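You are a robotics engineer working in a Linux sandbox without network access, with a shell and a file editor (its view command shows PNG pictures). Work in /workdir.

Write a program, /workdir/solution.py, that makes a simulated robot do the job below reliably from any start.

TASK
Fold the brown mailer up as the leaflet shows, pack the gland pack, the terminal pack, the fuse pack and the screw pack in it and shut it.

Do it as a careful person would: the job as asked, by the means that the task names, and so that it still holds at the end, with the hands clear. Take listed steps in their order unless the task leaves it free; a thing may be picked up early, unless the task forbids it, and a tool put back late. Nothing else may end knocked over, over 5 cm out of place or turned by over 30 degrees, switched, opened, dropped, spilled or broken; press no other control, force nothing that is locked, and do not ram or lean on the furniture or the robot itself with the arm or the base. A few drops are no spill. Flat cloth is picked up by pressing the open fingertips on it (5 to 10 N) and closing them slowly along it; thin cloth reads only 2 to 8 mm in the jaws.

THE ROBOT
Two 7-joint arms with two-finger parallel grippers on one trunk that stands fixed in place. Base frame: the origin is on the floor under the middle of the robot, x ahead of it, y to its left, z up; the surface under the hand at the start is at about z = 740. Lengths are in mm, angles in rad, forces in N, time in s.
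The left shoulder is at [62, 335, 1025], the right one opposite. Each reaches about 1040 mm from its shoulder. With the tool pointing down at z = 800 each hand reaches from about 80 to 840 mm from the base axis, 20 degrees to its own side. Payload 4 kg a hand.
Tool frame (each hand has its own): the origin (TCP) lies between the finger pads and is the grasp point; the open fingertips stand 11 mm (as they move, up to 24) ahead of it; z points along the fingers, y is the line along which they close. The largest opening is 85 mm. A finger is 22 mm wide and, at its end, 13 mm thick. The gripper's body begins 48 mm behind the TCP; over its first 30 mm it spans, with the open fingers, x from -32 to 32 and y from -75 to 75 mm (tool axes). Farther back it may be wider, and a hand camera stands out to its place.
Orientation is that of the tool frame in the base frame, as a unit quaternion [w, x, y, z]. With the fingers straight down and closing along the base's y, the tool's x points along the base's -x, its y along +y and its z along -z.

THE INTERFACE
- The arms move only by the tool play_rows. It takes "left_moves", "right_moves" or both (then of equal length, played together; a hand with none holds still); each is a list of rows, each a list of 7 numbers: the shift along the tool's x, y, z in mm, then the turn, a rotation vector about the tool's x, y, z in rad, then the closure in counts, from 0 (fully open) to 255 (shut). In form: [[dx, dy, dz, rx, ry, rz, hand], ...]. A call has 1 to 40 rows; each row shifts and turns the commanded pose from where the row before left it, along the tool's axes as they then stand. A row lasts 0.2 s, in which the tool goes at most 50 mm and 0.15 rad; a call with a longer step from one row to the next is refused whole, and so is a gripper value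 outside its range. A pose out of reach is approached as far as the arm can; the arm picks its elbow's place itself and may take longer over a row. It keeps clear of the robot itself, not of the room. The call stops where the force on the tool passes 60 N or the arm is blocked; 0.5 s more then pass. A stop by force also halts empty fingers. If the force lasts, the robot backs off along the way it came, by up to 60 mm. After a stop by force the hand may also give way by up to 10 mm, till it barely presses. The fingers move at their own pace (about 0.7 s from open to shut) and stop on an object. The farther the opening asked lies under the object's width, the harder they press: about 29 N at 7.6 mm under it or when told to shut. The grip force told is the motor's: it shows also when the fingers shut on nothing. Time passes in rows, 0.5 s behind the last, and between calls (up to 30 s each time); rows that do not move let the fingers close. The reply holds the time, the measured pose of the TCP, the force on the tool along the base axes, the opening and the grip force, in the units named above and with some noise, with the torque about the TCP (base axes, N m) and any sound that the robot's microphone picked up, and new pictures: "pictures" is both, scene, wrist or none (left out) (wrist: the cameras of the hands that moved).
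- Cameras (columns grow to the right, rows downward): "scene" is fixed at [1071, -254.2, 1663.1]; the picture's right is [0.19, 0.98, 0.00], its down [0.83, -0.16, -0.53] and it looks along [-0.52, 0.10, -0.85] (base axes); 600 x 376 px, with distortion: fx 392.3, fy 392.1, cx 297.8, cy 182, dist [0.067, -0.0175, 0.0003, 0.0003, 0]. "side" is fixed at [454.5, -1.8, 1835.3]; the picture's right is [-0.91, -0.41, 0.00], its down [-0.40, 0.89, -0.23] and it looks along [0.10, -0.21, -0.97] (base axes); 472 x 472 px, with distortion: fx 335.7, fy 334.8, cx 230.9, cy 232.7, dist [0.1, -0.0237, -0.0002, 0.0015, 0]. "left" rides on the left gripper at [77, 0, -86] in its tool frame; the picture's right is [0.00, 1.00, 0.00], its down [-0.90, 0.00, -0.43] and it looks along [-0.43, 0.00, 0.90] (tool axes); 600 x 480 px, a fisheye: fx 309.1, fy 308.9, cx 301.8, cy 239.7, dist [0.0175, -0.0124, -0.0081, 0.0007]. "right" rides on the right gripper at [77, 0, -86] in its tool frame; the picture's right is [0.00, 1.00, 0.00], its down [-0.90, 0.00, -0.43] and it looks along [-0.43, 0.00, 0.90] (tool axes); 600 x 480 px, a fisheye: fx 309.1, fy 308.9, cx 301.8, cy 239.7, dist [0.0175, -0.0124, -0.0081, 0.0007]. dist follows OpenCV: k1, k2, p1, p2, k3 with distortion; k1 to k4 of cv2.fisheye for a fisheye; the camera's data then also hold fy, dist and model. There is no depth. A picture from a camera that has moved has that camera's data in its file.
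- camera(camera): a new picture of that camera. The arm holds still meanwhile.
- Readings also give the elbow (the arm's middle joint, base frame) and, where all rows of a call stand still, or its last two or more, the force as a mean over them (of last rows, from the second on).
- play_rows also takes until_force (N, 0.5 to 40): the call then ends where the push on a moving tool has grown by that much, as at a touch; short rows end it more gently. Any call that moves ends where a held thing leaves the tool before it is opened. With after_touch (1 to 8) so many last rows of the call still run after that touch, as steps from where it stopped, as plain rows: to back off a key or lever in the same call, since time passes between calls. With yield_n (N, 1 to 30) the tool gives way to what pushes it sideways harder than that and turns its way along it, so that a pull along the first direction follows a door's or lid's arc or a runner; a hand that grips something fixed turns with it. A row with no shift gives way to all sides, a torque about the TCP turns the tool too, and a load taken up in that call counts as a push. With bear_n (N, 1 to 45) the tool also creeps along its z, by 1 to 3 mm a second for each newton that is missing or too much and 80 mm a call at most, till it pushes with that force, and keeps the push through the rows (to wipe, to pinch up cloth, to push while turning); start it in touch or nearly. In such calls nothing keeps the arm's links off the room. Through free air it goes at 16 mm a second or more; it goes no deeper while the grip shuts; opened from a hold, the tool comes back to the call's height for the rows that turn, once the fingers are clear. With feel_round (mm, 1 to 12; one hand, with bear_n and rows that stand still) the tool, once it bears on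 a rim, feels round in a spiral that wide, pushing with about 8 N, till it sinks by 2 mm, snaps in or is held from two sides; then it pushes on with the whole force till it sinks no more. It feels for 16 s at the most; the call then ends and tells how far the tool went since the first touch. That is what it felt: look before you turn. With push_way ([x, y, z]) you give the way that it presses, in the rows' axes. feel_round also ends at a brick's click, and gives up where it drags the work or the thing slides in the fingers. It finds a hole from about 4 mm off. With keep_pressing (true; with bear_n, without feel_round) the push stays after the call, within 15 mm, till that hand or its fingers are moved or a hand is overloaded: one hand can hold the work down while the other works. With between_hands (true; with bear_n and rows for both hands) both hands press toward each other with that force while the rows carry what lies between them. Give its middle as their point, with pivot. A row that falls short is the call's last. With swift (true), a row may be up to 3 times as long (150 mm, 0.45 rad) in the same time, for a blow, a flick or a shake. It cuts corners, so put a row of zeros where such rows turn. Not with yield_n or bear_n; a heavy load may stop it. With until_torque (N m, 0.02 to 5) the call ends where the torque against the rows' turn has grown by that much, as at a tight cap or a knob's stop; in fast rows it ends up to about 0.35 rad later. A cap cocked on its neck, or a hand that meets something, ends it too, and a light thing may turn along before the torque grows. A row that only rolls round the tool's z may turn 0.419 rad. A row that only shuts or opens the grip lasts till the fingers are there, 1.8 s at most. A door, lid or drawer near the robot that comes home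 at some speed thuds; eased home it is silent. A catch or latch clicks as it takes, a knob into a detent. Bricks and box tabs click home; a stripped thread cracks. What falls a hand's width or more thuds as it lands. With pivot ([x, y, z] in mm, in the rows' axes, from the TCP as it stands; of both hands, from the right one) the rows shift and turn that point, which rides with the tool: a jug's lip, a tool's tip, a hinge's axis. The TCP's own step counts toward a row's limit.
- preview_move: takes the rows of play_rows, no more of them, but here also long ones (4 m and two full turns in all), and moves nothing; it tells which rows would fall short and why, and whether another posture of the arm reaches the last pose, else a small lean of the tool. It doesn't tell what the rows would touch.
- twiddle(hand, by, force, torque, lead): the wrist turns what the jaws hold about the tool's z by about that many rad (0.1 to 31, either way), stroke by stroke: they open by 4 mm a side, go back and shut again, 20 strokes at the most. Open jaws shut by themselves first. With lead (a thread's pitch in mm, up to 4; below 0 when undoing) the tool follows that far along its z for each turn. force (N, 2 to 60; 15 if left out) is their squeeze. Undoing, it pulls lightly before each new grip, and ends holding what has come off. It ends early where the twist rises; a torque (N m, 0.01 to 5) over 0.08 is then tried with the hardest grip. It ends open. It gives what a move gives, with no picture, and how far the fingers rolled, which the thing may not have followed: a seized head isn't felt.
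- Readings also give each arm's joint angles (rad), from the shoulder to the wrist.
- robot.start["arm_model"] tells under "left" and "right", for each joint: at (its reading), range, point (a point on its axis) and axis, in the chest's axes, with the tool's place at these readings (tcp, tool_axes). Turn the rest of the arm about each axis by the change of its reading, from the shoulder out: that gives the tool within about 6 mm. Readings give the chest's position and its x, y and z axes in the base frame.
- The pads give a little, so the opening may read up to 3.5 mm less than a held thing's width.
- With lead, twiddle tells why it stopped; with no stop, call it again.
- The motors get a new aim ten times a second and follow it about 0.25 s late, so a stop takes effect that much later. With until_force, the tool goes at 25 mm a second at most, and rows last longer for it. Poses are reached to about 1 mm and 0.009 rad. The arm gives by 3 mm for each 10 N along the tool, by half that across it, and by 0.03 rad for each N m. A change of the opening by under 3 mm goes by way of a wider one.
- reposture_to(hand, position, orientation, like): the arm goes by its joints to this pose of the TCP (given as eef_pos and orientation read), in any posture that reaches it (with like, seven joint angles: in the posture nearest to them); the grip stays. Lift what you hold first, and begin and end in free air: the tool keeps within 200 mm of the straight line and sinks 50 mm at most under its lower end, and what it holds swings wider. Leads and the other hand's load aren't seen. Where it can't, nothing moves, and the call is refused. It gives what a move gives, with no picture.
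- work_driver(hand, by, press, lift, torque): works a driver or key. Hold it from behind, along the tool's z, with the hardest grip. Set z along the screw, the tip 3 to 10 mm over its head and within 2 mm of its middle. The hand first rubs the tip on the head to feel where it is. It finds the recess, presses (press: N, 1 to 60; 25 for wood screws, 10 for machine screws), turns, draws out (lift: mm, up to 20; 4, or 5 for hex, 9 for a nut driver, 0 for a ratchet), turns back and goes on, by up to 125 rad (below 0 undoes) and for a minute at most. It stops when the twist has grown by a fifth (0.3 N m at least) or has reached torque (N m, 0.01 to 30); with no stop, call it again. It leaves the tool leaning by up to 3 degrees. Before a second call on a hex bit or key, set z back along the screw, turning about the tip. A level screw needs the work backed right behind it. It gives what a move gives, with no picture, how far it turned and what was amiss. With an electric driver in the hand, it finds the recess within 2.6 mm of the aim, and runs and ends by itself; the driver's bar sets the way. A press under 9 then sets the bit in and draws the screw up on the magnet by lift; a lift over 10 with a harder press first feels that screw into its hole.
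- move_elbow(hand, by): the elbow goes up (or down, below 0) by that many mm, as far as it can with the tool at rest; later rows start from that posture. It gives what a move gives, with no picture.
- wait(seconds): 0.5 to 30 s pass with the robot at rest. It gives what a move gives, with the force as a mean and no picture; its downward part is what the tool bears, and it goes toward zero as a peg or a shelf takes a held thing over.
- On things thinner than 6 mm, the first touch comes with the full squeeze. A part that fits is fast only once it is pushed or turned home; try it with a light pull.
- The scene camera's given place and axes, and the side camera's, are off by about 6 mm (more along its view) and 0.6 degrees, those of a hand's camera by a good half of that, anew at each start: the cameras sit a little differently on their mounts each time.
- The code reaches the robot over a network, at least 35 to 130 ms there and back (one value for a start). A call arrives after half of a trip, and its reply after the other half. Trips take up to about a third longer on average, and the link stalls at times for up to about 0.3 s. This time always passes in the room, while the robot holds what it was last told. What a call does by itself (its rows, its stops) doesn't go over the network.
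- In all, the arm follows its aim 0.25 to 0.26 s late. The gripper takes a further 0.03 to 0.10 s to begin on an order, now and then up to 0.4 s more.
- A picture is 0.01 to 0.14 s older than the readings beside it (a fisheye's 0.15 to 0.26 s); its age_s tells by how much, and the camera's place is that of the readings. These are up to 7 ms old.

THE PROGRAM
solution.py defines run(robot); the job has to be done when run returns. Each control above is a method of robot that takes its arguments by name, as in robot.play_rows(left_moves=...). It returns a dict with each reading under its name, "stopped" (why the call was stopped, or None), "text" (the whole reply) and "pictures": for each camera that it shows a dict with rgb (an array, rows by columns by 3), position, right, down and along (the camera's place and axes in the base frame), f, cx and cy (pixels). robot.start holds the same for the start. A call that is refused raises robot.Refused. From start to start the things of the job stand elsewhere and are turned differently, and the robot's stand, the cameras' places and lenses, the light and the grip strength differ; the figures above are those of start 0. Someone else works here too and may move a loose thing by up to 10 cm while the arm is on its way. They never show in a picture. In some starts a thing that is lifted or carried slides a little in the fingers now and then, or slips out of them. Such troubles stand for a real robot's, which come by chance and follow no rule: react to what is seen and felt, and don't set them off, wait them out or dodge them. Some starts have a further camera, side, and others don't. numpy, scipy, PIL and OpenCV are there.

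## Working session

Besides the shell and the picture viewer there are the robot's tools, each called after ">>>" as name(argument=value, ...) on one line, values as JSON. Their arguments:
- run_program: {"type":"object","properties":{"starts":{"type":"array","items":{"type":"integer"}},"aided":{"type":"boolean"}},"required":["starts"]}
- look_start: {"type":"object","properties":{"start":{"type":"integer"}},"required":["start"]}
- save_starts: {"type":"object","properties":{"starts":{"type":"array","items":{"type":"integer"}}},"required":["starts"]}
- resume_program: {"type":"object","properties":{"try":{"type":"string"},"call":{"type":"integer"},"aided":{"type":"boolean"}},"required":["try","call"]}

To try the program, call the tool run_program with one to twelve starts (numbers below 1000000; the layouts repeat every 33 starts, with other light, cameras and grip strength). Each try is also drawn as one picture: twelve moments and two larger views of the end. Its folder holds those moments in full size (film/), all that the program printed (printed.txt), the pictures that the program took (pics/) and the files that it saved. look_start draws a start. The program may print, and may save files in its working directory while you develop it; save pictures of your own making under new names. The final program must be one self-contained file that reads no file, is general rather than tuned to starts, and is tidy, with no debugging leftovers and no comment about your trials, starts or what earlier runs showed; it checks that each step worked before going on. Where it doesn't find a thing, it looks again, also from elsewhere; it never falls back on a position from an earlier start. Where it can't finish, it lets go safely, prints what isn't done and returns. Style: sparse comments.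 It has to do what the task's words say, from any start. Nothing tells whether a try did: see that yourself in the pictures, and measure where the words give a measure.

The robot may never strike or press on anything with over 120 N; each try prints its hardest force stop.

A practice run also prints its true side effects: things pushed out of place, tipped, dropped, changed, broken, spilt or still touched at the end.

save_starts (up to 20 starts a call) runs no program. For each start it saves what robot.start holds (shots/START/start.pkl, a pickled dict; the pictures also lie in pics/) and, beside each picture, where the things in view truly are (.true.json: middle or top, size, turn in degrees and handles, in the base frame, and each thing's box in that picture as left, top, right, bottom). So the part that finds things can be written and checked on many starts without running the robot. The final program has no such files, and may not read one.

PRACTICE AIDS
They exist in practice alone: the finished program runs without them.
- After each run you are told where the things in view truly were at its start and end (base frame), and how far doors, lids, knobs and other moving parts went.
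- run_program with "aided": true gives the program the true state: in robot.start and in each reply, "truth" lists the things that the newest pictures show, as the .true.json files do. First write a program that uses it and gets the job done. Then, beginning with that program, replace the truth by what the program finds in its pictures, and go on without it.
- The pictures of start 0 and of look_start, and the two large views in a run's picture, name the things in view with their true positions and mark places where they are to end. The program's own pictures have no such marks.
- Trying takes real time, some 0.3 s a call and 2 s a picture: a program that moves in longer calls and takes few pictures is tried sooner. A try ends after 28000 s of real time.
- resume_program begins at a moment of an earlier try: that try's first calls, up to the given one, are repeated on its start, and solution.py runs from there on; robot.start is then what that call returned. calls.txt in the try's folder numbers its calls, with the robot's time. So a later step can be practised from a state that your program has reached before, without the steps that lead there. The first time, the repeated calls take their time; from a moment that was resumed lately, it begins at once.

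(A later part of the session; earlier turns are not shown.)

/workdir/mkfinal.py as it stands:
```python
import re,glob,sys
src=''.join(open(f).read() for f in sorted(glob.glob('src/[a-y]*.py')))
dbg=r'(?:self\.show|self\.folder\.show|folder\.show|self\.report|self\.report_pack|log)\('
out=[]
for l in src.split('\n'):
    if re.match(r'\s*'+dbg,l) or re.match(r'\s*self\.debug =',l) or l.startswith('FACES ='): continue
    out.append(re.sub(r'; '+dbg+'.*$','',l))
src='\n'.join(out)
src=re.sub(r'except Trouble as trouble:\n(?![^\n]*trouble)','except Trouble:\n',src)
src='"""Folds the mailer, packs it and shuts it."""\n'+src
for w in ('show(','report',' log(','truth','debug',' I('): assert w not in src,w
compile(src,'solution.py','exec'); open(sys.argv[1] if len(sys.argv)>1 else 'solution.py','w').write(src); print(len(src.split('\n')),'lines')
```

```bash
cd /workdir && cat src/c_fold.py src/d_pack.py src/z_dev.py
```

```text
HAND = {1: "left", -1: "right"}
FRONT, BACK, OUT, IN = -90, 90, 0, 180
TIP, OPEN_TIP = 24.0, 11.0
SWING = 40


def counts(width):
    return round(255 * (1 - width / 85))


def tip(width):
    return TIP - (TIP - OPEN_TIP) * (width / 85) ** 2.3


class Folder:
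    """Works on the mailer in its own frame: u along its length, v toward the lid, z up from the table.
    Side +1 is the left hand's; places and azimuths are written for it and mirrored for side -1."""

    def __init__(self, arms):
        self.arms = arms
        self.centre, self.yaw = np.array([510.0, 0, TABLE]), 90.0

    def pose(self, side, point, az=FRONT, lean=0, toward=OUT, of=(0, 0, TIP), push=None):
        """The pose that has the tool's point `of` at `point` while it pushes with a force."""
        Q, mirror = rz(self.yaw), np.array([side, 1.0, 1])
        if side < 0:
            az, toward = 180 - az, 180 - toward
        R = Q @ tool(az, lean, toward)
        p = self.centre + Q @ (mirror * point) - R @ (np.array([1.0, side, 1]) * of)
        if push is not None:
            p = p + self.arms.give(HAND[side], Q @ (mirror * push), R)
        return p, R

    def felt(self, side):
        return np.array([side, 1.0, 1]) * (rz(self.yaw).T @ self.arms.force(HAND[side]))

    def where(self, side, of=(0, 0, TIP)):
        p, R = self.arms.pose(HAND[side])
        return np.array([side, 1.0, 1]) * (rz(self.yaw).T @ (p + R @ (np.array([1.0, side, 1]) * of) - self.centre))

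    def go(self, side, *path, **options):
        self.arms.move({HAND[side]: list(path)}, **options)

    def pinch(self, poses):
        self.arms.move({HAND[s]: [pose + (SHUT,)] for s, pose in poses.items()}, hold=4)
        if not all(1.4 < self.arms.opening(HAND[s]) < 5.5 for s in poses):
            raise Trouble("the fingers missed the card")

    def press(self, side, u, v, force, **how):
        self.go(side, self.pose(side, (u, v, 8), **how))
        self.go(side, self.pose(side, (u, v, 3), push=(0, 0, -force), **how), step=8, hold=2)

    def unpress(self, side, u, v, height, **how):
        self.go(side, self.pose(side, (u, v, 5), **how), self.pose(side, (u, v, height), **how))

    def front_wall(self, top):
        s, toe, u = 1, (-11, 0, TIP), 28
        hold = dict(lean=28, of=(0, 6.3, TIP))

        def edge(a, u, drop, force=0, lean=0):
            c, n = cs(a)
            return self.pose(s, (u, -64 - 63.2 * c - 1.5 * n, 1.5 + 63.2 * n - 1.5 * c - drop), lean=lean, of=toe,
                             push=(0, force * c, force * (0.25 * c - n) * (a > 0)))

        def face(a, u, lean):
            c, n = cs(a)
            return self.pose(s, (u, -64 - 48 * c - 1.5 * n, 1.5 + 48 * n - 1.5 * c), lean=lean, of=toe)

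        self.arms.move({HAND[-s]: [self.pose(-s, (25, 32, 40), **hold) + (SHUT,)],
                        HAND[s]: [self.pose(s, (u, -135, 40), of=toe) + (SHUT,)]})
        self.press(-s, 25, 32, 35, **hold)
        self.go(s, self.pose(s, (u, -132, 6), of=toe), self.pose(s, (u, -131, -1), of=toe), step=20)
        self.go(s, edge(0, u, 1.5, 14), step=4); self.show("push")
        self.go(s, *[edge(a, u, 1.5, 14) for a in (3, 6, 9, 13, 17, 21, 25, 29)]); self.show("lift1")
        self.go(s, edge(27, u, 1.5, 2), self.pose(s, (u, -133, 24), of=toe), self.pose(s, (u, -131, 0), of=toe), step=20); self.show("rel")
        self.go(s, edge(0, u, 1.5, 12), step=4)
        self.go(s, *[edge(a, u, d, f) for a, d, f in ((9, 7, 12), (15, 7, 12), (21, 7, 12), (28, 7, 12), (35, 7, 12), (42, 7, 11), (48, 10, 7), (55, 12, 4))]); self.show("lift2")
        self.go(s, edge(62, 40, 12, 3), edge(70, 55, 12, 3), edge(80, 70, 12, 3), face(90, 75, 0), *[face(a, 75, min(12, (a - 90) / 3)) for a in range(100, top + 1, 10)], hold=2); self.show("top")
        self.arms.wait(5)
        self.go(s, *[face(a, 75, 12) for a in range(top - 15, 60, -15)], self.pose(s, (75, -110, 90), lean=12, of=toe)); self.show("away")
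        self.unpress(-s, 25, 32, 110, **hold)

    def hold_flap(self, side):
        how = dict(az=OUT, lean=20, of=(11, 0, OPEN_TIP))
        self.go(side, self.pose(side, (215, 0, 100), **how) + (OPEN,))
        self.press(side, 215, 0, 32, **how)

    def free_flap(self, side):
        self.unpress(side, 215, 0, 100, az=OUT, lean=20, of=(11, 0, OPEN_TIP))

    def back_wall(self, top):
        s, toe, u = 1, (11, 0, TIP), -40

        def edge(a, force, back=0, up=0):
            """The finger's side takes the tuck flap's edge, which overhangs the table, 20 mm from its tip."""
            c, n = cs(a)
            return self.pose(s, (u, 64 + 244 * c + 1.5 * n + back, 244 * n + up), lean=np.interp(a, (15, 45), (20, 0)), toward=BACK,
                             of=(11, 0, TIP - 20), push=(0, -force * c, -force * n))

        def face(a, r=215):
            c, n = cs(a)
            return self.pose(s, (u, 64 + r * c + 1.5 * n, 1.5 + r * n - 1.5 * c), of=toe)

        self.hold_flap(-s)
        self.go(s, self.pose(s, (150, 200, 270), of=toe) + (SHUT,), edge(0, 0, 14, 120), edge(0, 0, 14, 24))
        self.go(s, edge(0, 0, 5), edge(0, 3), step=6); self.show("push")
        self.go(s, *[edge(a, 3) for a in range(3, 16, 3)]); self.show("15")
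        self.go(s, *[edge(a, 3) for a in range(20, 46, 5)]); self.show("45")
        self.go(s, *[edge(a, 0) for a in range(50, 81, 6)], face(90))
        self.go(s, *[face(a) for a in range(96, 133, 6)], face(134, 170), face(131, 110), face(127, 60), face(127, 48), *[face(a, 48) for a in range(135, top + 1, 5)], hold=2); self.show("top")
        self.arms.wait(15); self.show("dwell")
        self.go(s, face(140, 48), face(125, 48), face(124, 110), face(124, 215), *[face(a) for a in range(116, 89, -8)], edge(80, 0), edge(70, 0), self.pose(s, (210, 170, 215))); self.show("away")
        self.free_flap(-s)

    def at_ear(self, s, end, a, z=None, out=0):
        """The fingertip low on an ear's outer face, with the hand leaned away from it."""
        c, n = cs(a)
        az, tilt = FRONT, 26 * np.array([n, end * c])
        z = z or np.interp(a, (10, 40), (15, 24 if end < 0 else 16))
        if end > 0:
            az = np.interp(a, (0, 80), (OUT, FRONT))
            tilt = tilt * 0.65 + [np.interp(a, (-30, 20, 120), (48, 33, 0)), np.interp(a, (20, 70, 150), (0, -12, 0))]
        else:
            tilt[1] = np.clip(tilt[1], -12, 6)
        off = 1.5 + 10 * np.abs(cs(az + end * a)).sum()
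        point = 100 + (45 + out) * c + off * n, end * (64.5 - (45 + out) * n + off * c), z
        return self.pose(s, point, az=az, lean=np.hypot(*tilt), toward=np.degrees(np.arctan2(tilt[1], tilt[0])))

    def ears(self, s, top):
        def fold(end, first):
            self.go(s, *[self.at_ear(s, end, a) for a in range(first, top + 1, 10)])
            self.arms.wait(6); self.show("ear")

        self.go(s, self.pose(s, (215, 130, 130), az=OUT, lean=35) + (SHUT,), self.pose(s, (170, 120, 40), az=OUT, lean=35))
        fold(1, -30)
        self.go(s, self.at_ear(s, 1, 145), self.at_ear(s, 1, 130), self.at_ear(s, 1, 125, out=35), self.at_ear(s, 1, 125, 85, out=35)); self.show("back ear")
        self.go(s, self.pose(s, (150, -40, 90), lean=15), self.at_ear(s, -1, -40, 80))
        fold(-1, -40)
        self.go(s, *[self.at_ear(s, -1, a) for a in range(top - 15, 70, -15)], self.at_ear(s, -1, 80, 90)); self.show("ears")

    def behind_wing(self, s, u, v, z=135):
        return self.pose(s, (u, v, z), az=OUT, lean=45) + (SHUT,)

    def prop_back(self, s):
        """Pushes the back wall upright by the lid's wing."""
        self.go(s, self.behind_wing(s, 190, 0, 120), self.behind_wing(s, 190, 145), self.behind_wing(s, 136, 145))
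        self.go(s, self.behind_wing(s, 136, 79), step=12, hold=3); self.show("nudge")
        self.go(s, self.behind_wing(s, 136, 105), self.behind_wing(s, 200, 105), step=20); self.show("nudged")

    def on_front(self, s, z=32, force=0):
        """Astride the front wall, which then leans out by three degrees."""
        return self.pose(s, (42, -62.5 - 1.5 - 0.052 * z, z), az=OUT, lean=20.2, toward=-8.5, push=(0, 0, -force))

    def hold_front(self, s):
        self.go(s, self.on_front(s, 95) + (counts(45),))
        self.go(s, self.on_front(s), step=25)
        self.pinch({s: self.on_front(s)})
        self.go(s, self.on_front(s, force=12), step=3); self.show("pinch %.1f" % self.arms.opening(HAND[s]))

    def free_front(self, s):
        self.go(s, self.on_front(s))
        self.go(s, self.on_front(s) + (counts(35),), hold=2)
        self.go(s, self.on_front(s, 95), self.pose(s, (190, -50, 130), az=OUT, lean=15))

    def drag(self, s, y):
        """Slides the mailer sideways by its front wall."""
        self.go(s, self.on_front(s, 110) + (counts(45),))
        self.go(s, self.on_front(s, 42), step=25)
        self.pinch({s: self.on_front(s, 42)})
        self.centre[1] = y
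        self.go(s, self.on_front(s, 42), step=12, hold=1); self.show("dragged")
        self.go(s, self.on_front(s, 42) + (counts(35),), hold=2)
        self.go(s, self.on_front(s, 110))

    def astride(self, s, u, z, width, lean=0, v=0, force=0):
        """The inner fingertip at u, the outer one beyond the side wall."""
        return self.pose(s, (u, v, z), lean=lean, toward=FRONT, of=(0, width / 2, tip(width)), push=(0, 0, -force)) + (counts(width),)

    def tipped(self, s, deg):
        """The hand on the front wall, with the mailer tipped about the foot of this hand's side wall."""
        (p, R), Q = self.on_front(s), rz(self.yaw)
        turn, pivot = rot(s * Q[:, 1], deg), self.centre + s * 103.2 * Q[:, 0]
        return pivot + turn @ (p - pivot), turn @ R

    def side_wall(self, s):
        gap = 54

        def under(a, back=0):
            """The fingers' side touches the flap's edge, 20 mm from their tip."""
            c, n = cs(a)
            az, width = np.interp(a, (54, 86), (OUT, FRONT)), np.interp(a, (78, 94), (0, gap))
            off = np.abs(cs(az)) @ (11, 11) + width / 2
            lean, overlap = np.interp(a, (14, 54), (45, 0)), np.interp(a, (54, 94), (20, 26))
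            p, R = self.pose(s, (104.7 + 130 * c + off * cs(lean)[0] + back, 0, 130 * n - off * cs(lean)[1]), az=az, lean=lean, of=(0, 0, tip(width) - overlap))
            return p, R, counts(width)

        def over(b):
            c, n = cs(b)
            r = np.interp(b, (10, 90), (39, 36))
            return self.astride(s, 103.2 - r * n + 7 * c, 65 + r * c + 1.5 * n, gap)

        self.go(s, self.pose(s, (290, 0, 80), az=OUT, lean=45) + (SHUT,), under(14, 22))
        self.go(-s, self.tipped(-s, 4), self.tipped(-s, 8), turn=0.04); self.show("tipped")
        self.go(s, under(14), step=20)
        self.go(-s, self.tipped(-s, 4), self.on_front(-s), self.on_front(-s, force=12), turn=0.04); self.show("under")
        self.go(s, *[under(a) for a in range(18, 55, 4)]); self.show("54")
        self.go(s, *[under(a) for a in range(58, 95, 4)]); self.show("94")
        self.go(s, *[over(b) for b in range(15, 46, 10)]); self.show("45")
        self.go(s, *[over(b) for b in range(60, 91, 15)]); self.show("90")

    def lock_side(self, s):
        self.go(s, *[self.astride(s, *at) for at in ((60, 60, 54), (64, 50, 50), (69, 40, 44), (71, 28, 39), (71, 18, 38), (71, 9, 38))], step=8, until_force=12); self.show("down")
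        self.go(s, *[self.astride(s, *at) for at in ((77, 9, 30), (83, 10, 23), (88, 11, 17), (92, 12, 12), (94, 13, 8))], hold=2); self.show("closed %.1f" % self.arms.opening(HAND[s]))
        self.go(s, self.astride(s, 95.7, 13, 9)[:2] + (SHUT,), hold=2); self.show("shut %.1f" % self.arms.opening(HAND[s]))
        if self.arms.opening(HAND[s]) > 16:
            raise Trouble("the inner wall didn't come down")
        self.go(s, self.astride(s, 95.7, 12, 9, force=14)[:2] + (SHUT,), step=3, hold=1); self.show("push %.1f" % self.arms.opening(HAND[s]))
        self.go(s, self.astride(s, 89, 8, 22), hold=3); self.show("open")
        self.go(s, self.astride(s, 89, 85, 22))

    def seat_side(self, s, clicks):
        """Presses on the wall's top till both tabs have clicked home."""
        for v in (0, 30, -30):
            self.go(s, self.pose(s, (99, v, 100)) + (SHUT,), hold=2)
            self.go(s, self.pose(s, (99, v, 71)), step=8)
            self.go(s, self.pose(s, (99, v, 66), push=(0, 0, -32)), step=4, hold=2); self.show("pressed")
            self.go(s, self.pose(s, (99, v, 100)))
            if self.arms.clicks >= clicks + 2:
                return

    def flatten_side(self, s):
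        """Lays a side wall that has sprung half open flat again."""
        self.go(s, self.pose(s, (50, 0, 140)) + (SHUT,), self.pose(s, (50, 0, 68)))
        self.go(s, *[self.pose(s, (u, 0, z)) for u, z in ((115, 68), (160, 55), (195, 28), (212, 4))], step=15, hold=12); self.show("flat")
        self.go(s, self.pose(s, (212, 0, 110))); self.show("flattened")

    def on_wing(self, s, fold, shut, back=0, shift=(0, 0, 0), upright=0):
        """Holds a wing by its upper edge, folded by an angle, with the lid swung forward by another."""
        turn = rot([1, 0, 0], shut) @ rz(-fold)
        R = rot([1, 0, 0], -upright) @ turn @ tool(OUT)
        p = np.array([92, 66, 64.3]) + turn @ (44, 0, 78) + shift - (TIP + back) * R[:, 2]
        Q, mirror = rz(self.yaw), np.diag([s, 1.0, 1])
        return self.centre + Q @ mirror @ p, Q @ mirror @ R @ np.diag([1.0, s, 1])

    def both(self, path, **options):
        self.arms.move({HAND[s]: path(s) for s in (1, -1)}, **options)

    def wings(self):
        self.both(lambda s: [self.on_wing(s, 0, 0, 70) + (counts(45),)])
        self.both(lambda s: [self.on_wing(s, 0, 0)], step=25)
        self.pinch({s: self.on_wing(s, 0, 0) for s in SIDES}); self.show("grip")
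        self.centre[:2] = 470, 0
        self.both(lambda s: [self.on_wing(s, 0, 0)], step=12); self.show("drawn")
        self.both(lambda s: [self.on_wing(s, a, 0) for a in range(7, 96, 8)], hold=1); self.show("folded")
        self.both(lambda s: [self.on_wing(s, 95, a) for a in np.linspace(0, SWING, 9)[1:]] + [self.on_wing(s, 88, SWING)]); self.show("swung")

    def free_wing(self, s):
        self.go(s, self.on_wing(s, 88, SWING) + (counts(14),), hold=3); self.show("let go")
        self.go(s, self.on_wing(s, 88, SWING, shift=(0, -40, 6), upright=11), step=15)
        self.go(s, self.on_wing(s, 88, SWING, shift=(100, -40, 25), upright=25)); self.show("aside")

    def on_lid(self, s, shut, off=0):
        c, n = cs(shut)
        return self.pose(s, (55, 66 - 105 * n + (1.5 + off) * c, 64.3 + 105 * c + (1.5 + off) * n), lean=12, of=(11, 0, TIP)) + (SHUT,)

    def on_side(self, s, z=66, force=0):
        return self.pose(s, (99.5, 0, z), az=OUT, lean=25, of=(-11, 0, OPEN_TIP), push=(0, 0, -force)) + (OPEN,)

    def lower_lid(self, s):
        self.free_wing(s)
        self.go(s, self.pose(s, (190, 30, 185), lean=12) + (SHUT,), self.on_lid(s, SWING, 40), self.on_lid(s, SWING, 8))
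        self.go(s, self.on_lid(s, SWING, -2), step=5, hold=1); self.show("on lid")
        self.free_wing(-s)
        self.go(-s, self.pose(-s, (190, 0, 110), az=OUT, lean=25) + (OPEN,), self.on_side(-s, 85), self.on_side(-s, 70))
        self.go(-s, self.on_side(-s, force=36), step=5, hold=1); self.show("held")
        self.go(s, *[self.on_lid(s, a) for a in range(SWING + 6, 90, 6)], hold=1); self.show("down")
        self.go(s, *[self.on_lid(s, a) for a in range(82, 30, -8)], self.on_lid(s, 34, 30)); self.show("up")

    def at_tuck(self, s, v, z, push=None, lean=12):
        return self.pose(s, (-20, v, z), lean=lean, toward=FRONT, of=(-11, 0, TIP), push=push)

    def tuck(self, s):
        def face(shut, fold, force=0, r=45):
            (c, n), (c2, n2) = cs(shut), cs(shut + fold)
            off = np.interp(shut + fold, (45, 102), (11, 1.5))
            return self.at_tuck(s, 66 - 124.7 * n - r * n2 + off * c2, 64.3 + 124.7 * c + r * c2 + off * n2, (0, -force * c2, -force * n2))

        def edge(v, z, force=4.5, overlap=14, lean=12):
            return self.at_tuck(s, v - 1.5 + np.tan(np.radians(lean)) * overlap, z - overlap, (0, force, 0), lean)

        self.go(s, self.at_tuck(s, 0, 225) + (SHUT,), face(40, 0))
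        self.go(s, *[face(a, 0) for a in range(45, 88, 7)]); self.show("down")
        self.go(s, *[face(87, a, 4) for a in (12, 24, 34, 42, 50)], step=8); self.show("50")
        self.go(s, face(87, 50, 3, 57), edge(-97, 29, 3, 6), edge(-97, 29), step=6); self.show("edge")
        self.go(s, edge(-90, 42), edge(-82, 62), edge(-77, 88), step=7); self.show("up")
        self.go(s, edge(-55, 88, lean=17), edge(-28, 86, 3.5, lean=22), step=7); self.show("over")
        self.arms.wait(3); self.show("dwell")
        self.go(s, edge(-55, 87, 1, lean=18), edge(-75, 88, 0), edge(-100, 95, 0, lean=5), step=9); self.show("free")

    def tuck_in(self, s):
        def at(v, z, lean=25, force=0):
            return self.pose(s, (-20, v, z), az=OUT, lean=lean, toward=FRONT, of=(0, 25, tip(50)), push=(0, force, 0)) + (counts(50),)

        self.go(s, self.at_tuck(s, -100, 150, lean=0), self.at_tuck(s, -45, 180, lean=0), at(-66, 172, 0), at(-68, 145, 17))
        self.go(s, at(-62, 122), step=14); self.show("near")
        self.go(s, at(-43, 102, force=2), step=6); self.show("face")
        self.go(s, at(-47, 88, force=2), at(-51, 74, force=2), step=5); self.show("in")
        self.go(s, at(-54, 71, 8, 2), turn=0.06, hold=1); self.show("deep")
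        self.go(s, at(-66, 72, 8), at(-66, 130, 0), step=12); self.show("off")

    def press_lid(self, s):
        def at(v, z, force=0):
            return self.pose(s, (-10, v, z), az=OUT, push=(0, 0, -force)) + (SHUT,)

        self.go(s, at(-40, 130), hold=2)
        self.go(s, at(-42, 92), at(-44, 70), step=9); self.show("near")
        self.go(s, at(-44, 66.5, 2), step=4, hold=4); self.show("pressed")
        self.go(s, at(-44, 70), at(-44, 130)); self.show("off")
        self.go(-s, self.on_side(-s), self.on_side(-s, 110)); self.show("end")


SHOULDER = {"left": (62, 335, 1025), "right": (62, -335, 1025)}
BITE = 11


def reaching(hand, point, az, ahead):
    """The fingertips on a point and pointing down, or leaned toward the shoulder where it is far."""
    back = SHOULDER[hand] - np.add(point, (0, 0, 310))
    lean = max(0, np.linalg.norm(back) - 695) / 5.2
    R = tool(az, lean, np.degrees(np.arctan2(back[1], back[0])))
    return np.add(point, (0, 0, 10 * cs(lean)[1])) - ahead * R[:, 2], R


def feel_height(arms, hand, x, y, yaw, lowest):
    def at(height):
        return reaching(hand, (x, y, TABLE + height), wrap(yaw + 90, 180), TIP) + (SHUT,)

    arms.go(hand, at(85), hold=2)
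    with suppress(Trouble):
        arms.go(hand, at(lowest), step=5, until_force=4)
    p, R = arms.pose(hand)
    arms.go(hand, at(100))
    return (p + TIP * R[:, 2])[2] - TABLE


def tip_over(arms, hand, x, y, facing, size):
    """Takes a standing pack by its ends and tips it backward, so that the side that faces this way comes up."""
    (width, thickness, height), way, az = size, rz(facing)[:, 0], wrap(facing, 180)
    foot, axis = (x, y, TABLE) - way * thickness / 2, -rz(facing)[:, 1]
    R = rot(axis, -25) @ tool(az, np.interp(np.hypot(*(SHOULDER[hand][:2] - foot[:2])), (300, 640), (-12, 25)), az + 180)

    def at(deg=0, back=0):
        turn = rot(axis, deg)
        return foot + (0, 0, deg / 25) + turn @ (way * thickness / 2 + (0, 0, height - 15) - (tip(width) + back) * R[:, 2]), turn @ R

    arms.go(hand, at(0, 70) + (OPEN,))
    arms.go(hand, at(), step=10, until_force=9)
    arms.go(hand, at() + (SHUT,), hold=3)
    arms.go(hand, *[at(deg) for deg in range(10, 51, 10)])
    arms.go(hand, at(50) + (OPEN,), hold=4)
    arms.go(hand, at(50, 80))


class Grip:
    """A way to hold a pack: by its ends or across, and how far off its middle."""

    def __init__(self, hand, pack, across=False, off=0):
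        self.hand, self.pack, self.across, self.off = hand, pack, across, off
        self.width, self.height = PACKS[pack][across], PACKS[pack][2]

    def azimuth(self, yaw):
        return wrap(yaw + (0 if self.across else 90), 180)

    def at(self, x, y, az, lift=0):
        """The pose that has the pack's underside that high over the table."""
        return reaching(self.hand, (x, y, TABLE + self.height - BITE + lift) + rz(az)[:, 0] * self.off, az, tip(self.width))

    def check(self, arms):
        if not self.width - 6 < arms.opening(self.hand) < self.width + 2.5:
            raise Trouble(f"the {self.pack} isn't held as it should be")

    def pick(self, arms, x, y, yaw, lift):
        hand, az = self.hand, self.azimuth(yaw)
        arms.go(hand, self.at(x, y, az, 55) + (counts(min(85, self.width + 30)),), turn=0.149)
        arms.go(hand, self.at(x, y, az, 22))
        arms.go(hand, self.at(x, y, az), step=8, until_force=9)
        arms.go(hand, self.at(x, y, az) + (SHUT,), hold=3)
        self.check(arms)
        arms.go(hand, self.at(x, y, az, lift), carrying=True)

    def put(self, arms, x, y):
        arms.go(self.hand, self.at(x, y, 0, 35), self.at(x, y, 0, 12), carrying=True)
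        self.check(arms)
        arms.go(self.hand, self.at(x, y, 0), step=6, hold=1, carrying=True)
        arms.go(self.hand, self.at(x, y, 0) + (counts(self.width + 12),), hold=3)
        arms.go(self.hand, self.at(x, y, 0, 100))

    def stow(self, folder, side, u, v):
        """Sets the pack in the mailer, tipped so that the hand clears the side wall."""
        arms, Q = folder.arms, rz(folder.yaw)
        foot = folder.centre + Q @ (side * (u - self.width / 2), v, 0)
        turn = rot(-side * Q[:, 1], np.degrees((18.5 + BITE - self.height) / (self.width + 32)))
        p, R = self.at(*(folder.centre + Q @ (side * u, v, 0))[:2], folder.yaw + FRONT)

        def at(out, forward, lift):
            return foot + turn @ (p - foot) + Q @ (side * out, -forward, lift), turn @ R

        arms.go(self.hand, at(150, 25 + v, 80), at(40, 25 + v, 80), at(0, 0, 70), carrying=True)
        self.check(arms)
        arms.go(self.hand, at(0, 0, 50), carrying=True)
        arms.go(self.hand, at(0, 0, 3), step=5, hold=1, carrying=True, until_force=12); folder.show("set")
        arms.go(self.hand, at(0, 0, 3) + (counts(self.width + 5),), hold=3)
        arms.go(self.hand, at(0, 0, 70), at(60, 40 + v, 90), at(190, 50 + v, 100))


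import time, pickle, base64
np.set_printoptions(suppress=True, precision=1, linewidth=220)
SHORT = {'front wall': 'F', 'back wall': 'B', 'lid': 'L', 'tuck flap': 'T'}
def short(n):
    n = n[13:]
    return SHORT.get(n) or n[0] + ''.join(w[0].upper() for w in n.split()[1:])
def angles(r): return {short(t['name']): t['now'] for t in r.get('truth', []) if 'now' in t}
def truth(r, name='brown mailer'):
    for t in r.get('truth', []):
        if t['name'] == name: return t
I=lambda a: '('+' '.join('%.1f'%x for x in a)+')'
def log(*a): print(*a, file=open('log.txt', 'a'))
def show(f, tag):
    r = f.arms.last; m = truth(r)
    ex = [l[:90] for l in r['text'].split('\n') if not l.startswith(('left', 'right', 'chest', 'time_s', 'stopped', 'stops so', 'pictures'))]
    tag.startswith('AGAIN') and print(tag[:110], 't%.0f' % r['time_s']); log(tag, 't%.0f' % r['time_s'], ' '.join('%s=%.0f' % kv for kv in sorted(angles(r).items()) if abs(kv[1]) > 0.9), '|',
          m and '%d,%d,%d y%d t%d' % (*m['centre'], m['yaw'], m['tilt']), *[x for s in SIDES for x in ('|', I(f.where(s)), I(f.felt(s)))], *ex)
def both_(*a): log(*a); print(*a)
Folder.show = show
SEEN = {}
def look(self, *cameras):
    out = []
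    for camera in cameras:
        r = self.robot.camera(camera=camera); out.append(View(camera, r['pictures'][camera], self))
        SEEN.update({t['name']: t for t in r.get('truth', [])})
    return out
Eyes.look = look
def nick(n): return {'front':'F','back':'B','lid':'L','tuck':'T'}.get(n) or ('l' if n[1]>0 else 'r')+{'front ear':'FE','back ear':'BE','wing':'W','outer':'OW','top':'WT','inner':'IW'}[n[0]]
def report(j, tag):
    m = SEEN.get('brown mailer'); d = j.eyes.debug
    log('SEE', tag, 't%.0f' % j.arms.last['time_s'], I(j.place), m and 'err '+I([*(j.place[:2]-m['centre'][:2]), wrap(j.place[2]-m['yaw'])]), 'n%d res%.2f u%s' % (len(d[1]), np.median(abs(d[1])), I(d[2][:3])),
        ' '.join('%s=%.0f' % (nick(k), v) for k, v in j.folds.items() if v != round(v)), '| true', ' '.join('%s=%.0f' % kv for kv in sorted(angles({'truth': SEEN.values()}).items()) if abs(kv[1]) > 0.9))
    SEEN.clear()
def report_pack(j, pack, place, score, misfit):
    m = SEEN.get(pack)
    log('PACK', pack[0], 't%.0f' % j.arms.last['time_s'], I(place), m and 'err '+I([*(place[:2]-m['centre'][:2]), wrap(place[2]-m['yaw'], 180)]), 'score %.2f misfit %.2f' % (score, misfit))
    SEEN.clear()
Job.report, Job.report_pack = report, report_pack
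def mark(j, name):
    a, e = j.arms, j.eyes
    st = dict(job={k: v for k, v in vars(j).items() if k not in ('arms', 'eyes', 'folder', 'room')}, room=vars(j.room) if hasattr(j, 'room') else {}, aim=a.aim, grip=a.grip, place=j.place, mounts=e.mounts, table=e.table, fixed=e.fixed, model=a.model)
    print('@', name, a.last['time_s'], base64.b64encode(pickle.dumps(st)).decode(), file=open('marks.txt', 'a'))
class Spy:
    def __init__(s, robot): s.r = robot; s.start = robot.start; s.Refused = robot.Refused
    def __getattr__(s, name):
        def call(**k):
            r = getattr(s.r, name)(**k)
            if name != 'camera':
                print(name, '%.1f' % r['time_s'], *[x for h in HANDS for x in ('|', np.int32(r[h + '_eef_pos']), ' '.join('%.2f' % q for q in r[h + '_joint angles']), 'o%.1f' % r[h + '_opening'])], r['stopped'] or '',
                      *[l[:200] for l in r['text'].split('\n') if not l.startswith(('left', 'right', 'chest', 'time_s', 'stopped', 'stops so', 'pictures'))], file=open('joints.txt', 'a'))
            return r
        return call
def run(robot):
    robot = Spy(robot)
    names = [n for n, _ in STAGES]; first = 0
    if RESUME:
        first = names.index(RESUME[0]); st = pickle.loads(base64.b64decode(RESUME[1]))
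        j = Job.__new__(Job); j.arms = a = Arms(robot); j.seen = {}; j.eyes = e = Eyes.__new__(Eyes); j.folder = Folder(a); e.robot = robot
        j.room = Room.__new__(Room); vars(j.room).update(st.get('room', {})); vars(j).update(st['job']); a.aim, a.grip, a.model, j.place, e.mounts, e.table, e.fixed = (st[k] for k in ('aim', 'grip', 'model', 'place', 'mounts', 'table', 'fixed'))
        for h in HANDS:
            if np.linalg.norm(a.aim[h][0] - a.pose(h)[0]) > 40: a.aim[h], a.grip[h] = a.pose(h), counts(min(85, a.opening(h)))
    else: j = Job(robot)
    try:
        for n, fn in STAGES[first:]:
            mark(j, n); log('--', n)
            if n == STOP: break
            fn(j)
        else: mark(j, 'end')
        print('reached', n)
    except (Trouble, Lost, robot.Refused) as e:
        both_('TROUBLE in', n, e); j.folder.show('at'); log(j.arms.last['left_joint angles'], j.arms.last['right_joint angles'])
```

```bash
cd /workdir && cat src/b_see.py; cat mk.py; cat e_main.py; cat t21.py
```

```text
def mailer_panels():
    """name: (parent, a point of the hinge, the way from the hinge into the panel, outline), as cut from the flat sheet."""
    def mirrored(half):
        return half + [(-u, v) for u, v in half[::-1]]

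    panels = {"base": (None, (0, 0), (0, 1), mirrored([(103.2, -64), (103.2, 64)])),
              "front": ("base", (0, -64), (0, -1), mirrored([(3, -116.5), (9, -120.5), (11, -127), (100, -127), (100, -64)])),
              "back": ("base", (0, 64), (0, 1), mirrored([(100, 64), (100, 126.8)])),
              "lid": ("back", (0, 126.8), (0, 1), mirrored([(94, 126.8), (94, 251.5)])),
              "tuck": ("lid", (0, 251.5), (0, 1), mirrored([(88, 251.5), (88, 288), (85.5, 298), (78.5, 305.5), (69, 308.5)]))}
    ear = [(100, 66.5), (159, 66.5), (159.4, 109), (133, 123), (100, 125)]
    for s in SIDES:
        for name, parent, hinge, outline in (
                ("front ear", "front", 100, [(u, -v) for u, v in ear]),
                ("back ear", "back", 100, ear),
                ("wing", "lid", 92, [(92, 130), (108, 134.5), (118.5, 141.5), (128.5, 153), (139.3, 169.3), (146.5, 185), (146.5, 226.8), (92, 245)]),
                ("outer", "base", 103.2, [(103.2, -65), (166.3, -65), (166.3, 65), (103.2, 65)]),
                ("top", ("outer", s), 166.3, [(166.3, -62), (173.2, -62), (173.2, 62), (166.3, 62)]),
                ("inner", ("top", s), 173.2, [(173.2, -61), (233.7, -58.5), (233.7, -45), (237, -43), (237, -25), (233.7, -23),
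                                              (233.7, 23), (237, 25), (237, 43), (233.7, 45), (233.7, 58.5), (173.2, 61)])):
            panels[name, s] = parent, (s * hinge, 0), (s, 0), [(s * u, v) for u, v in outline]
    return panels


def along(outline, spacing):
    """Points along an outline, and its direction at each."""
    points, ways = [], []
    for a, b in zip(np.array(outline, float), np.roll(outline, -1, 0)):
        count = int(np.ceil(np.linalg.norm(b - a) / spacing))
        points += [a + (b - a) * (i + 0.5) / count for i in range(count)]
        ways += [(b - a) / np.linalg.norm(b - a)] * count
    return np.c_[points, np.full(len(points), 1.5)], np.c_[ways, np.zeros(len(ways))]


def within(outline, spacing=9, margin=4.5):
    """Points over a panel, clear of its rim."""
    shape = np.float32(outline)
    us, vs = (np.arange(low + 5, high, spacing) for low, high in zip(shape.min(0), shape.max(0)))
    return np.array([(u, v, 1.5) for u in us for v in vs if cv2.pointPolygonTest(shape, (float(u), float(v)), True) > margin]).reshape(-1, 3)


PANELS = mailer_panels()
PACKS = {"terminal pack": (68, 40, 20), "gland pack": (70, 44, 22), "fuse pack": (56, 36, 18), "screw pack": (50, 34, 18)}
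CORNERS = np.array([(x, y, z) for x in (-0.5, 0.5) for y in (-0.5, 0.5) for z in (0, 1)])
HINGES = list(PANELS)[1:]
RIMS = {name: along(panel[3], 6) for name, panel in PANELS.items()}
FACES = {name: within(panel[3]) for name, panel in PANELS.items()}


def frames(place, folds):
    """For each panel, the turn and shift from the flat sheet to the base frame; place is (x, y, yaw)."""
    found = {"base": (rz(place[2]), np.array([place[0], place[1], TABLE]))}
    for name in HINGES:
        parent, point, (du, dv), _ = PANELS[name]
        (R, p), turn, point = found[parent], rot([dv, -du, 0], folds.get(name, 0)), np.array([*point, 1.5])
        found[name] = R @ turn, p + R @ (point - turn @ point)
    return found


def spread(place, folds, points, names=PANELS):
    return np.vstack([points[name] @ R.T + p for name, (R, p) in frames(place, folds).items() if name in names])


class View:
    """A picture, with its colours told relative to the table's."""

    def __init__(self, camera, shot, eyes):
        self.camera, self.shot, self.eyes = camera, shot, eyes
        self.axes = np.array([shot["right"], shot["down"], shot["along"]])
        rgb = cv2.GaussianBlur(shot["rgb"].astype(np.float32), (0, 0), 0.7) + 4
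        if camera not in eyes.table:
            seen = self.sample(rgb, plane(np.arange(420, 760, 8), np.arange(-550, 550, 8), 0)).reshape(-1, 3)
            seen = seen[seen.mean(1) > 55]
            warm = seen[:, 0] / seen[:, 2]
            eyes.table[camera] = np.median(seen[(warm > np.percentile(warm, 8)) & (warm < np.percentile(warm, 40))], 0)
        red, green, blue = cv2.split(np.log(rgb / eyes.table[camera]))
        self.tan = np.exp(red) - np.exp(blue)
        self.warm, self.green, self.light = red - blue, green - (red + blue) / 2, (red + green + blue) / 3
        self.card = (self.warm > 0.38) & (self.warm < 0.85) & (abs(self.green - 0.02) < 0.1) & (self.light > -1.3) & (self.light < 0.35)
        self.bare = (abs(self.warm) < 0.09) & (abs(self.green) < 0.05) & (self.light > -0.55) & (self.light < 0.35)
        self.paper = (self.light > 0) & (abs(self.warm - 0.2) < 0.17) & (abs(self.green) < 0.06)
        self.behind = (self.warm < 0.3) & (self.light > -0.7)

    def coloured(self, pack):
        warm, green, light = self.warm, self.green, self.light
        return {"terminal pack": (green > 0.07) & (warm < 0.3) & (light > -1.6),
                "gland pack": (warm + 2 * green < -0.17) & (warm < 0) & (light > -1.6),
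                "fuse pack": ((warm > 0.85) | (warm / 2 - green > 0.34) | (warm > 0.25) & (light > 0.33)) & (warm > 0.25) & (light > -1),
                "screw pack": (abs(warm - 0.14) < 0.11) & (abs(green) < 0.05) & (light > 0.2)}[pack]

    def project(self, points, mount=None):
        mount = self.eyes.mounts[self.camera] if mount is None else mount
        shot, k = self.shot, self.shot["dist"]
        x, y, z = np.moveaxis(((points - shot["position"]) @ self.axes.T - mount[:3]) @ rot(mount[3:], 1), -1, 0)
        if shot["model"] == "fisheye":
            r = np.hypot(x, y) + 1e-9
            angle = np.minimum(np.arctan2(r, z), 1.3)
            scale = angle * np.polyval([*k[::-1], 1], angle ** 2) / r
            a, b = x * scale, y * scale
        else:
            x, y = x / np.maximum(z, 1), y / np.maximum(z, 1)
            r2 = np.minimum(x * x + y * y, 2)
            scale = np.polyval([k[4], k[1], k[0], 1], r2)
            a, b = x * scale + 2 * k[2] * x * y + k[3] * (r2 + 2 * x * x), y * scale + k[2] * (r2 + 2 * y * y) + 2 * k[3] * x * y
        return np.stack([shot["f"] * a + shot["cx"], shot["fy"] * b + shot["cy"]], -1)

    def sample(self, image, points):
        return pixels(image, self.project(points))

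    def cover(self, panels):
        """How much more card than bare table the panels' outlines take in."""
        drawn = np.zeros(self.card.shape, np.uint8)
        for at in np.split(self.project(np.vstack(panels)), np.cumsum([len(panel) for panel in panels])[:-1]):
            cv2.fillPoly(drawn, [np.int32(at * 16)], 1, shift=4)
        return np.count_nonzero(drawn & self.card) - np.count_nonzero(drawn & self.bare)

    def edges(self, place, folds, reach):
        """Where the card ends in the picture, for the points of the model's silhouette.
        Gives each point's panel and place on the sheet, the picture's normal there and the edge's offset along it."""
        drawn, found = np.zeros(self.card.shape, np.uint8), []
        seen = {name: self.project(RIMS[name][0] @ R.T + p) for name, (R, p) in frames(place, folds).items()}
        for at in seen.values():
            cv2.fillPoly(drawn, [np.int32(at * 16)], 1, shift=4)
        steps = np.arange(-reach - 3, reach + 4)
        for name, (R, p) in frames(place, folds).items():
            (points, ways), at = RIMS[name], seen[name]
            way = self.project((points + ways) @ R.T + p) - at
            size = np.linalg.norm(way, axis=1, keepdims=True)
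            normal = way[:, ::-1] * (1, -1) / (size + 1e-9)
            one, other = (pixels(drawn, (at + k * normal)[:, None])[:, 0] for k in (2.5, -2.5))
            normal *= np.sign(other - one)[:, None]
            thick = np.sign(((self.project((points + (0, 0, 1)) @ R.T + p) - at) * normal).sum(1))
            points = points + np.outer(thick, (0, 0, 1.5))
            at = self.project(points @ R.T + p)
            line = at[:, None] + steps[:, None] * normal[:, None]
            tan, card, behind, model = (pixels(image, line) for image in (self.tan, self.card, self.behind, drawn))
            drop = (tan[:, 2:-4] - tan[:, 4:-2]) * (card[:, :-6] > 0.5) * (behind[:, 6:] > 0.5) / (1 + (steps[3:-3] / reach) ** 2)
            best, rows = drop.argmax(1), np.arange(len(at))
            across = np.stack([tan[rows, best + k] for k in range(7)], 1)
            level = np.clip((across[:, 1:-1] - across[:, -1:]) / np.maximum(across[:, :1] - across[:, -1:], 1e-3), 0, 1)
            offset = steps[best + 3] + level.sum(1) - 2.5
            good = (abs(other - one) > 0.9) & (drop[rows, best] > 0.04) & (size[:, 0] > 0.15) & (model[:, reach + 6:].max(1) < 0.5)
            found.append((name, points[good], normal[good], ((at * normal).sum(1) + offset)[good]))
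        return found


def pixels(image, at):
    at = np.float32(np.clip(at, -9, 9999))
    return cv2.remap(np.float32(image), at[..., 0], at[..., 1], cv2.INTER_LINEAR)


def descend(cost, x, sizes):
    least = cost(x)
    for step in np.vstack([np.diag(size) for size in sizes]):
        for other in (x + step, x - step):
            if (new := cost(other)) < least:
                x, least = other, new
                break
    return x


def plane(xs, ys, height):
    return np.stack([*np.meshgrid(xs, ys, indexing="ij"), np.full((len(xs), len(ys)), TABLE + height)], -1)


CELL = 5
XS, YS = np.arange(100, 1100, CELL), np.arange(-900, 900, CELL)
SPOTS = plane(XS, YS, 0)[..., :2].reshape(-1, 2)


class Room:
    """The table's near edge and ends, and where the leaflet's stand begins."""

    def __init__(self, views, blank):
        clear = np.uint8(sum(view.sample(view.bare, plane(XS, YS, 0)) for view in views) > 0.7)
        first = np.argmax(clear[:, abs(YS) < 500].mean(1) > 0.25)
        self.edge, self.ends = XS[first], YS[clear[first:first + 60].mean(0) > 0.4][[0, -1]]
        for name in PANELS:
            rim = (spread(blank, {}, {name: RIMS[name][0]}, [name])[:, :2] - (XS[0], YS[0])) / CELL
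            cv2.fillPoly(clear, [np.int32(rim[:, ::-1])], 1)
        taken = cv2.morphologyEx(1 - clear, cv2.MORPH_OPEN, np.ones((3, 3)))
        taken[:first + 50], taken[:, abs(YS) > 480] = 0, 0
        taken = np.pad(taken, 1)
        taken = (taken & cv2.dilate(cv2.erode(taken, np.ones((19, 19))), np.ones((37, 37))))[1:-1, 1:-1]
        taken[np.argmax(taken.any(1)) + 22:] = 0
        if taken.any():
            cv2.fillConvexPoly(taken, cv2.convexHull(cv2.findNonZero(taken)), 1)
        self.front = np.where(taken.any(0), XS[taken.argmax(0)], XS[-1])
        self.stand = self.front.min()

    def overlap(self, points):
        """How far each point lies beyond the stand's foot."""
        return points[:, 0] - np.interp(points[:, 1], YS, self.front)

    def open(self, margin):
        """Which of the spots lie on the table, that far from its edges and from the stand."""
        x, y = SPOTS.T
        return (x > self.edge + margin) & (y > self.ends[0] + margin) & (y < self.ends[1] - margin) & np.all(
            [self.overlap(SPOTS + (0, aside)) < -margin for aside in (-margin, 0, margin)], 0)


class Eyes:
    """Finds things in the pictures, and learns how each camera really sits on its mount."""

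    def __init__(self, robot):
        self.robot, self.table = robot, {}
        self.mounts = {camera: np.zeros(6) for camera in ("scene", "side", *HANDS)}
        self.first = [View(camera, shot, self) for camera, shot in robot.start["pictures"].items()]
        self.fixed = [view.camera for view in self.first if view.camera not in HANDS]

    def look(self, *cameras):
        return [View(camera, self.robot.camera(camera=camera)["pictures"][camera], self) for camera in cameras]

    def find_blank(self, views):
        """The place of the flat sheet, roughly, from a search over the whole table."""
        cell, half = 6, 55
        xs, ys = np.arange(-100, 1250, cell), np.arange(-900, 900, cell)
        votes = np.clip(sum(view.sample(np.float32(view.card) - view.bare, plane(xs, ys, 3)) for view in views), -2, 2)
        best = -np.inf, None
        for yaw in range(0, 360, 4):
            shape = np.zeros((2 * half + 1,) * 2, np.float32)
            for *_, outline in PANELS.values():
                cv2.fillPoly(shape, [np.int32((outline @ rz(yaw)[:2, :2].T / cell + half)[:, ::-1] * 16)], 1, shift=4)
            fit = cv2.matchTemplate(votes, 2 * shape - cv2.dilate(shape, np.ones((7, 7))), cv2.TM_CCORR)
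            i, j = np.unravel_index(fit.argmax(), fit.shape)
            best = max(best, (fit[i, j], (xs[i + half], ys[j + half], yaw)), key=lambda pair: pair[0])
        return np.array(best[1], float)

    def find_leaflet(self, views, near):
        """The middle of the leaflet's foot, and the way that it is turned."""
        across, up = (part.ravel() for part in np.meshgrid(np.arange(-266.0, 267, 4), np.arange(-42.0, 130, 4)))
        points = np.c_[np.where(up > 0, up * cs(55)[0], up), across, np.maximum(up, 0) * cs(55)[1]].reshape(-1, 134, 3)
        face = ((up > 0) & (abs(across) < 210)).reshape(-1, 134)
        masks = [(view, np.float32(view.paper & ~view.bare), np.float32(view.bare)) for view in views if view.camera in HANDS]

        def cost(place):
            at = points @ rz(place[2]).T + (*place[:2], TABLE)
            return sum((view.sample(paper, at) * (1 - 2 * face) + view.sample(bare, at) * face).sum() for view, paper, bare in masks)

        sizes = np.outer((40, 40, 20, 20, 10, 10, 5, 5, 2.5, 2.5, 1), (0.6, 1.5, 0.2))
        return min((descend(cost, np.array(place, float), sizes) for place in near), key=cost)

    def spot_pack(self, views, pack, allowed):
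        """Where the views agree on a small patch of the pack's colour, and in about how many it shows."""
        radius = CELL * np.hypot(*np.mgrid[-12:13, -12:13])
        middle, ring = (np.float32(part) / part.sum() for part in (radius < 22, (radius > 48) & (radius < 60)))
        points, score = plane(XS, YS, PACKS[pack][2] - 3), 0
        for view in views:
            colour, bare, card = (view.sample(image, points) for image in (view.coloured(pack), view.bare, view.card))
            around = np.maximum(cv2.filter2D(bare + card - 2 * colour, -1, ring), 0)
            score = score + cv2.filter2D(colour, -1, middle) * around ** 2 - 0.5 * cv2.filter2D(bare * (1 - colour), -1, middle)
        score = score.ravel() * allowed
        return SPOTS[score.argmax()], score.max()

    def fit_pack(self, view, pack, near, size):
        """Fits the pack's outline to one close view. Gives its place and the share of its area that disagrees."""
        middle = np.int32(view.project(np.array([*near, TABLE + 10])))
        window = np.s_[max(middle[1] - 110, 0):middle[1] + 110, max(middle[0] - 110, 0):middle[0] + 110]
        seen = np.float32(view.coloured(pack) | ~(view.bare | view.card))[window]

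        def outline(place):
            corners = view.project(CORNERS * size @ rz(place[2]).T + (*place[:2], TABLE)) - (window[1].start, window[0].start)
            hull = cv2.convexHull(np.int32(corners * 16))
            return cv2.fillConvexPoly(np.zeros(seen.shape, np.uint8), hull, 255, cv2.LINE_AA, 4) / 255

        def misfit(place):
            drawn = outline(place)
            rim = cv2.dilate(drawn, np.ones((9, 9))) - drawn
            return ((drawn * (1 - seen)).sum() + (rim * seen).sum()) / (drawn.sum() + 1)

        sizes = np.outer((6, 6, 3, 3, 1.5, 1.5, 0.7, 0.7, 0.3), (1, 1, 2))
        place = min((descend(misfit, np.r_[near, yaw], sizes) for yaw in range(0, 180, 30)), key=misfit)
        return place, misfit(place)

    def match(self, views, place, folds, hinges):
        """Finds the mailer's place and some of its folds roughly, by the area that it takes up."""
        expected = np.r_[place, [folds.get(name, 0) for name in hinges]]

        def cost(x):
            panels = [RIMS[name][0][::2] @ R.T + p for name, (R, p) in frames(x[:3], {**folds, **dict(zip(hinges, x[3:]))}).items()]
            return 4 * abs(x - expected).sum() - sum(view.cover(panels) for view in views)

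        x = min((np.r_[place, expected[3:] * share] for share in (1, 0.55, 0)), key=cost)
        x = descend(cost, x, np.outer((90, 45, 45, 20, 20, 10, 10, 5, 5, 2.5), [0.5, 0.5, 0.2] + [1] * len(hinges)))
        return x[:3], {**folds, **dict(zip(hinges, x[3:]))}

    def fit(self, views, place, folds, doubt, calibrate=False, reaches=(16, 10, 6, 4, 3)):
        """Fits the mailer to its edges in the views. doubt: for some hinges, how far off their folds may be.
        Gives the place, the folds and the number of edge points that agree."""
        cameras = sorted({view.camera for view in views}) if calibrate else []
        start = np.r_[place, [folds.get(name, 0) for name in doubt], np.zeros(6 * len(cameras))]
        loose = np.r_[30, 30, 10, list(doubt.values()), [k * (1 if camera in HANDS else 2) for camera in cameras for k in (3, 3, 3, 0.3, 0.3, 0.3)]]

        def unpack(x):
            return x[:3], {**folds, **dict(zip(doubt, x[3:]))}, {**self.mounts, **dict(zip(cameras, x[3 + len(doubt):].reshape(-1, 6)))}

        def misses(x):
            place, folds, mounts = unpack(x)
            at = frames(place, folds)
            return np.concatenate([(view.project(np.vstack([points @ at[name][0].T + at[name][1] for name, points, *_ in edges]), mounts[view.camera])
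                                    * np.vstack([edge[2] for edge in edges])).sum(1) - np.concatenate([edge[3] for edge in edges])
                                   for view, edges in zip(views, found)])

        x = start
        for reach in reaches:
            found = [view.edges(*unpack(x)[:2], reach if view.camera in HANDS else max(3, reach // 2)) for view in views]
            miss = misses(x)
            slope = np.array([(misses(x + step) - miss) / 0.01 for step in 0.01 * np.eye(len(x))]).T
            step = np.zeros(len(x))
            for _ in range(6):
                weight = 0.25 / (1 + ((miss + slope @ step) / (reach / 4)) ** 2) ** 2
                normal = slope.T @ (weight[:, None] * slope) + np.diag(loose ** -2.0)
                step = -np.linalg.solve(normal, slope.T @ (weight * miss) + (x - start) / loose ** 2)
            x = x + step
            self.mounts = unpack(x)[2]
        self.debug = found, misses(x), np.sqrt(np.diag(np.linalg.inv(normal)))
        return *unpack(x)[:2], np.count_nonzero(abs(misses(x)) < 1.5)
import sys,glob
a=sys.argv[1:]; stop=None
if a and a[-1].startswith('stop='): stop=a.pop()[5:]
res=None
if a:
    d='runs/'+a[0] if '_' in a[0] else glob.glob('runs/%03d_*'%int(a[0]))[0]; stage=a[1]; want=a[2] if len(a)>2 else stage
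    mf=glob.glob(d+'/**/marks.txt',recursive=True)[0]
    l=[x for x in open(mf) if x.startswith('@ '+want+' ')][-1].split()
    res=(stage,l[3])
    calls=[x.split() for x in open(d+'/calls.txt')]
    print('try',d[5:],'call',[c[0] for c in calls if abs(float(c[1])-float(l[2]))<0.06])
src=''.join(open(f).read() for f in sorted(glob.glob('src/*.py')))+open('e1.py').read()+f'\nRESUME={res!r}\nSTOP={stop!r}\n'
compile(src,'solution.py','exec'); open('solution.py','w').write(src)
STAGES=[('free',Job.free_sheet),('home',Job.bring_home),('front',Job.raise_front),('back',Job.raise_back),('ears1',lambda j:j.fold_ears(1)),('ears2',lambda j:j.fold_ears(-1)),
('side1',lambda j:j.roll_side(-1)),('side2',lambda j:j.roll_side(1)),('fill',Job.fill),('wings',Job.fold_wings),('shut',Job.shut)]
from dev import *
LAY={1:((780.5,-18.8,9),(593.8,-136.5,14.8)),2:((809.4,81,0),(554.3,-39.9,314.7)),6:((857.6,54,7.5),(584.2,87.7,241.6)),17:((797.4,22.5,8.7),(531.7,5.5,307.7)),
23:((758,-118,-14),(518.3,-53.5,287.8)),27:((787,-90,1.7),(542.7,-57.5,270.4)),28:((806.6,13.5,9.8),(581.8,-214.4,247.7)),30:((855,-33.8,-5.2),(579.6,-106,252.5))}
W=np.full((760,1400,3),255,np.uint8)
for i,(k,(l,b)) in enumerate(LAY.items()):
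    o=np.array([(i%4)*350+175,(i//4)*380+60]); Q=rz(l[2])[:2,:2]
    P=lambda p:np.int32(((np.asarray(p)-l[:2])@Q)[:,::-1]*(-.58,-.58)+o)
    for n,(R,p) in frames(np.array(b),{}).items():
        cv2.polylines(W,[P((np.c_[PANELS[n][3],np.zeros(len(PANELS[n][3]))]@R.T+p)[:,:2])],True,(150,90,0),1,cv2.LINE_AA)
    cv2.polylines(W,[P(np.array([(0,-210),(0,210),(90,210),(90,-210)])@Q.T+l[:2])],True,(0,0,255),1)
    cv2.putText(W,str(k),tuple(o+(-170,-30)),0,.7,(0,0,0),2)
Image.fromarray(W).save('/tmp/a.png')
```

```bash
cd /workdir && cp e_main.py e1.py && python3 mk.py && python3 mkfinal.py /tmp/final_check.py && nproc && free -g | head -2 && df -h . | tail -1
```

```text
1347 lines
2
               total        used        free      shared  buff/cache   available
Mem:               3           0           3           0           0           3
/dev/vda        252G  2.6G   79G   4% /
```

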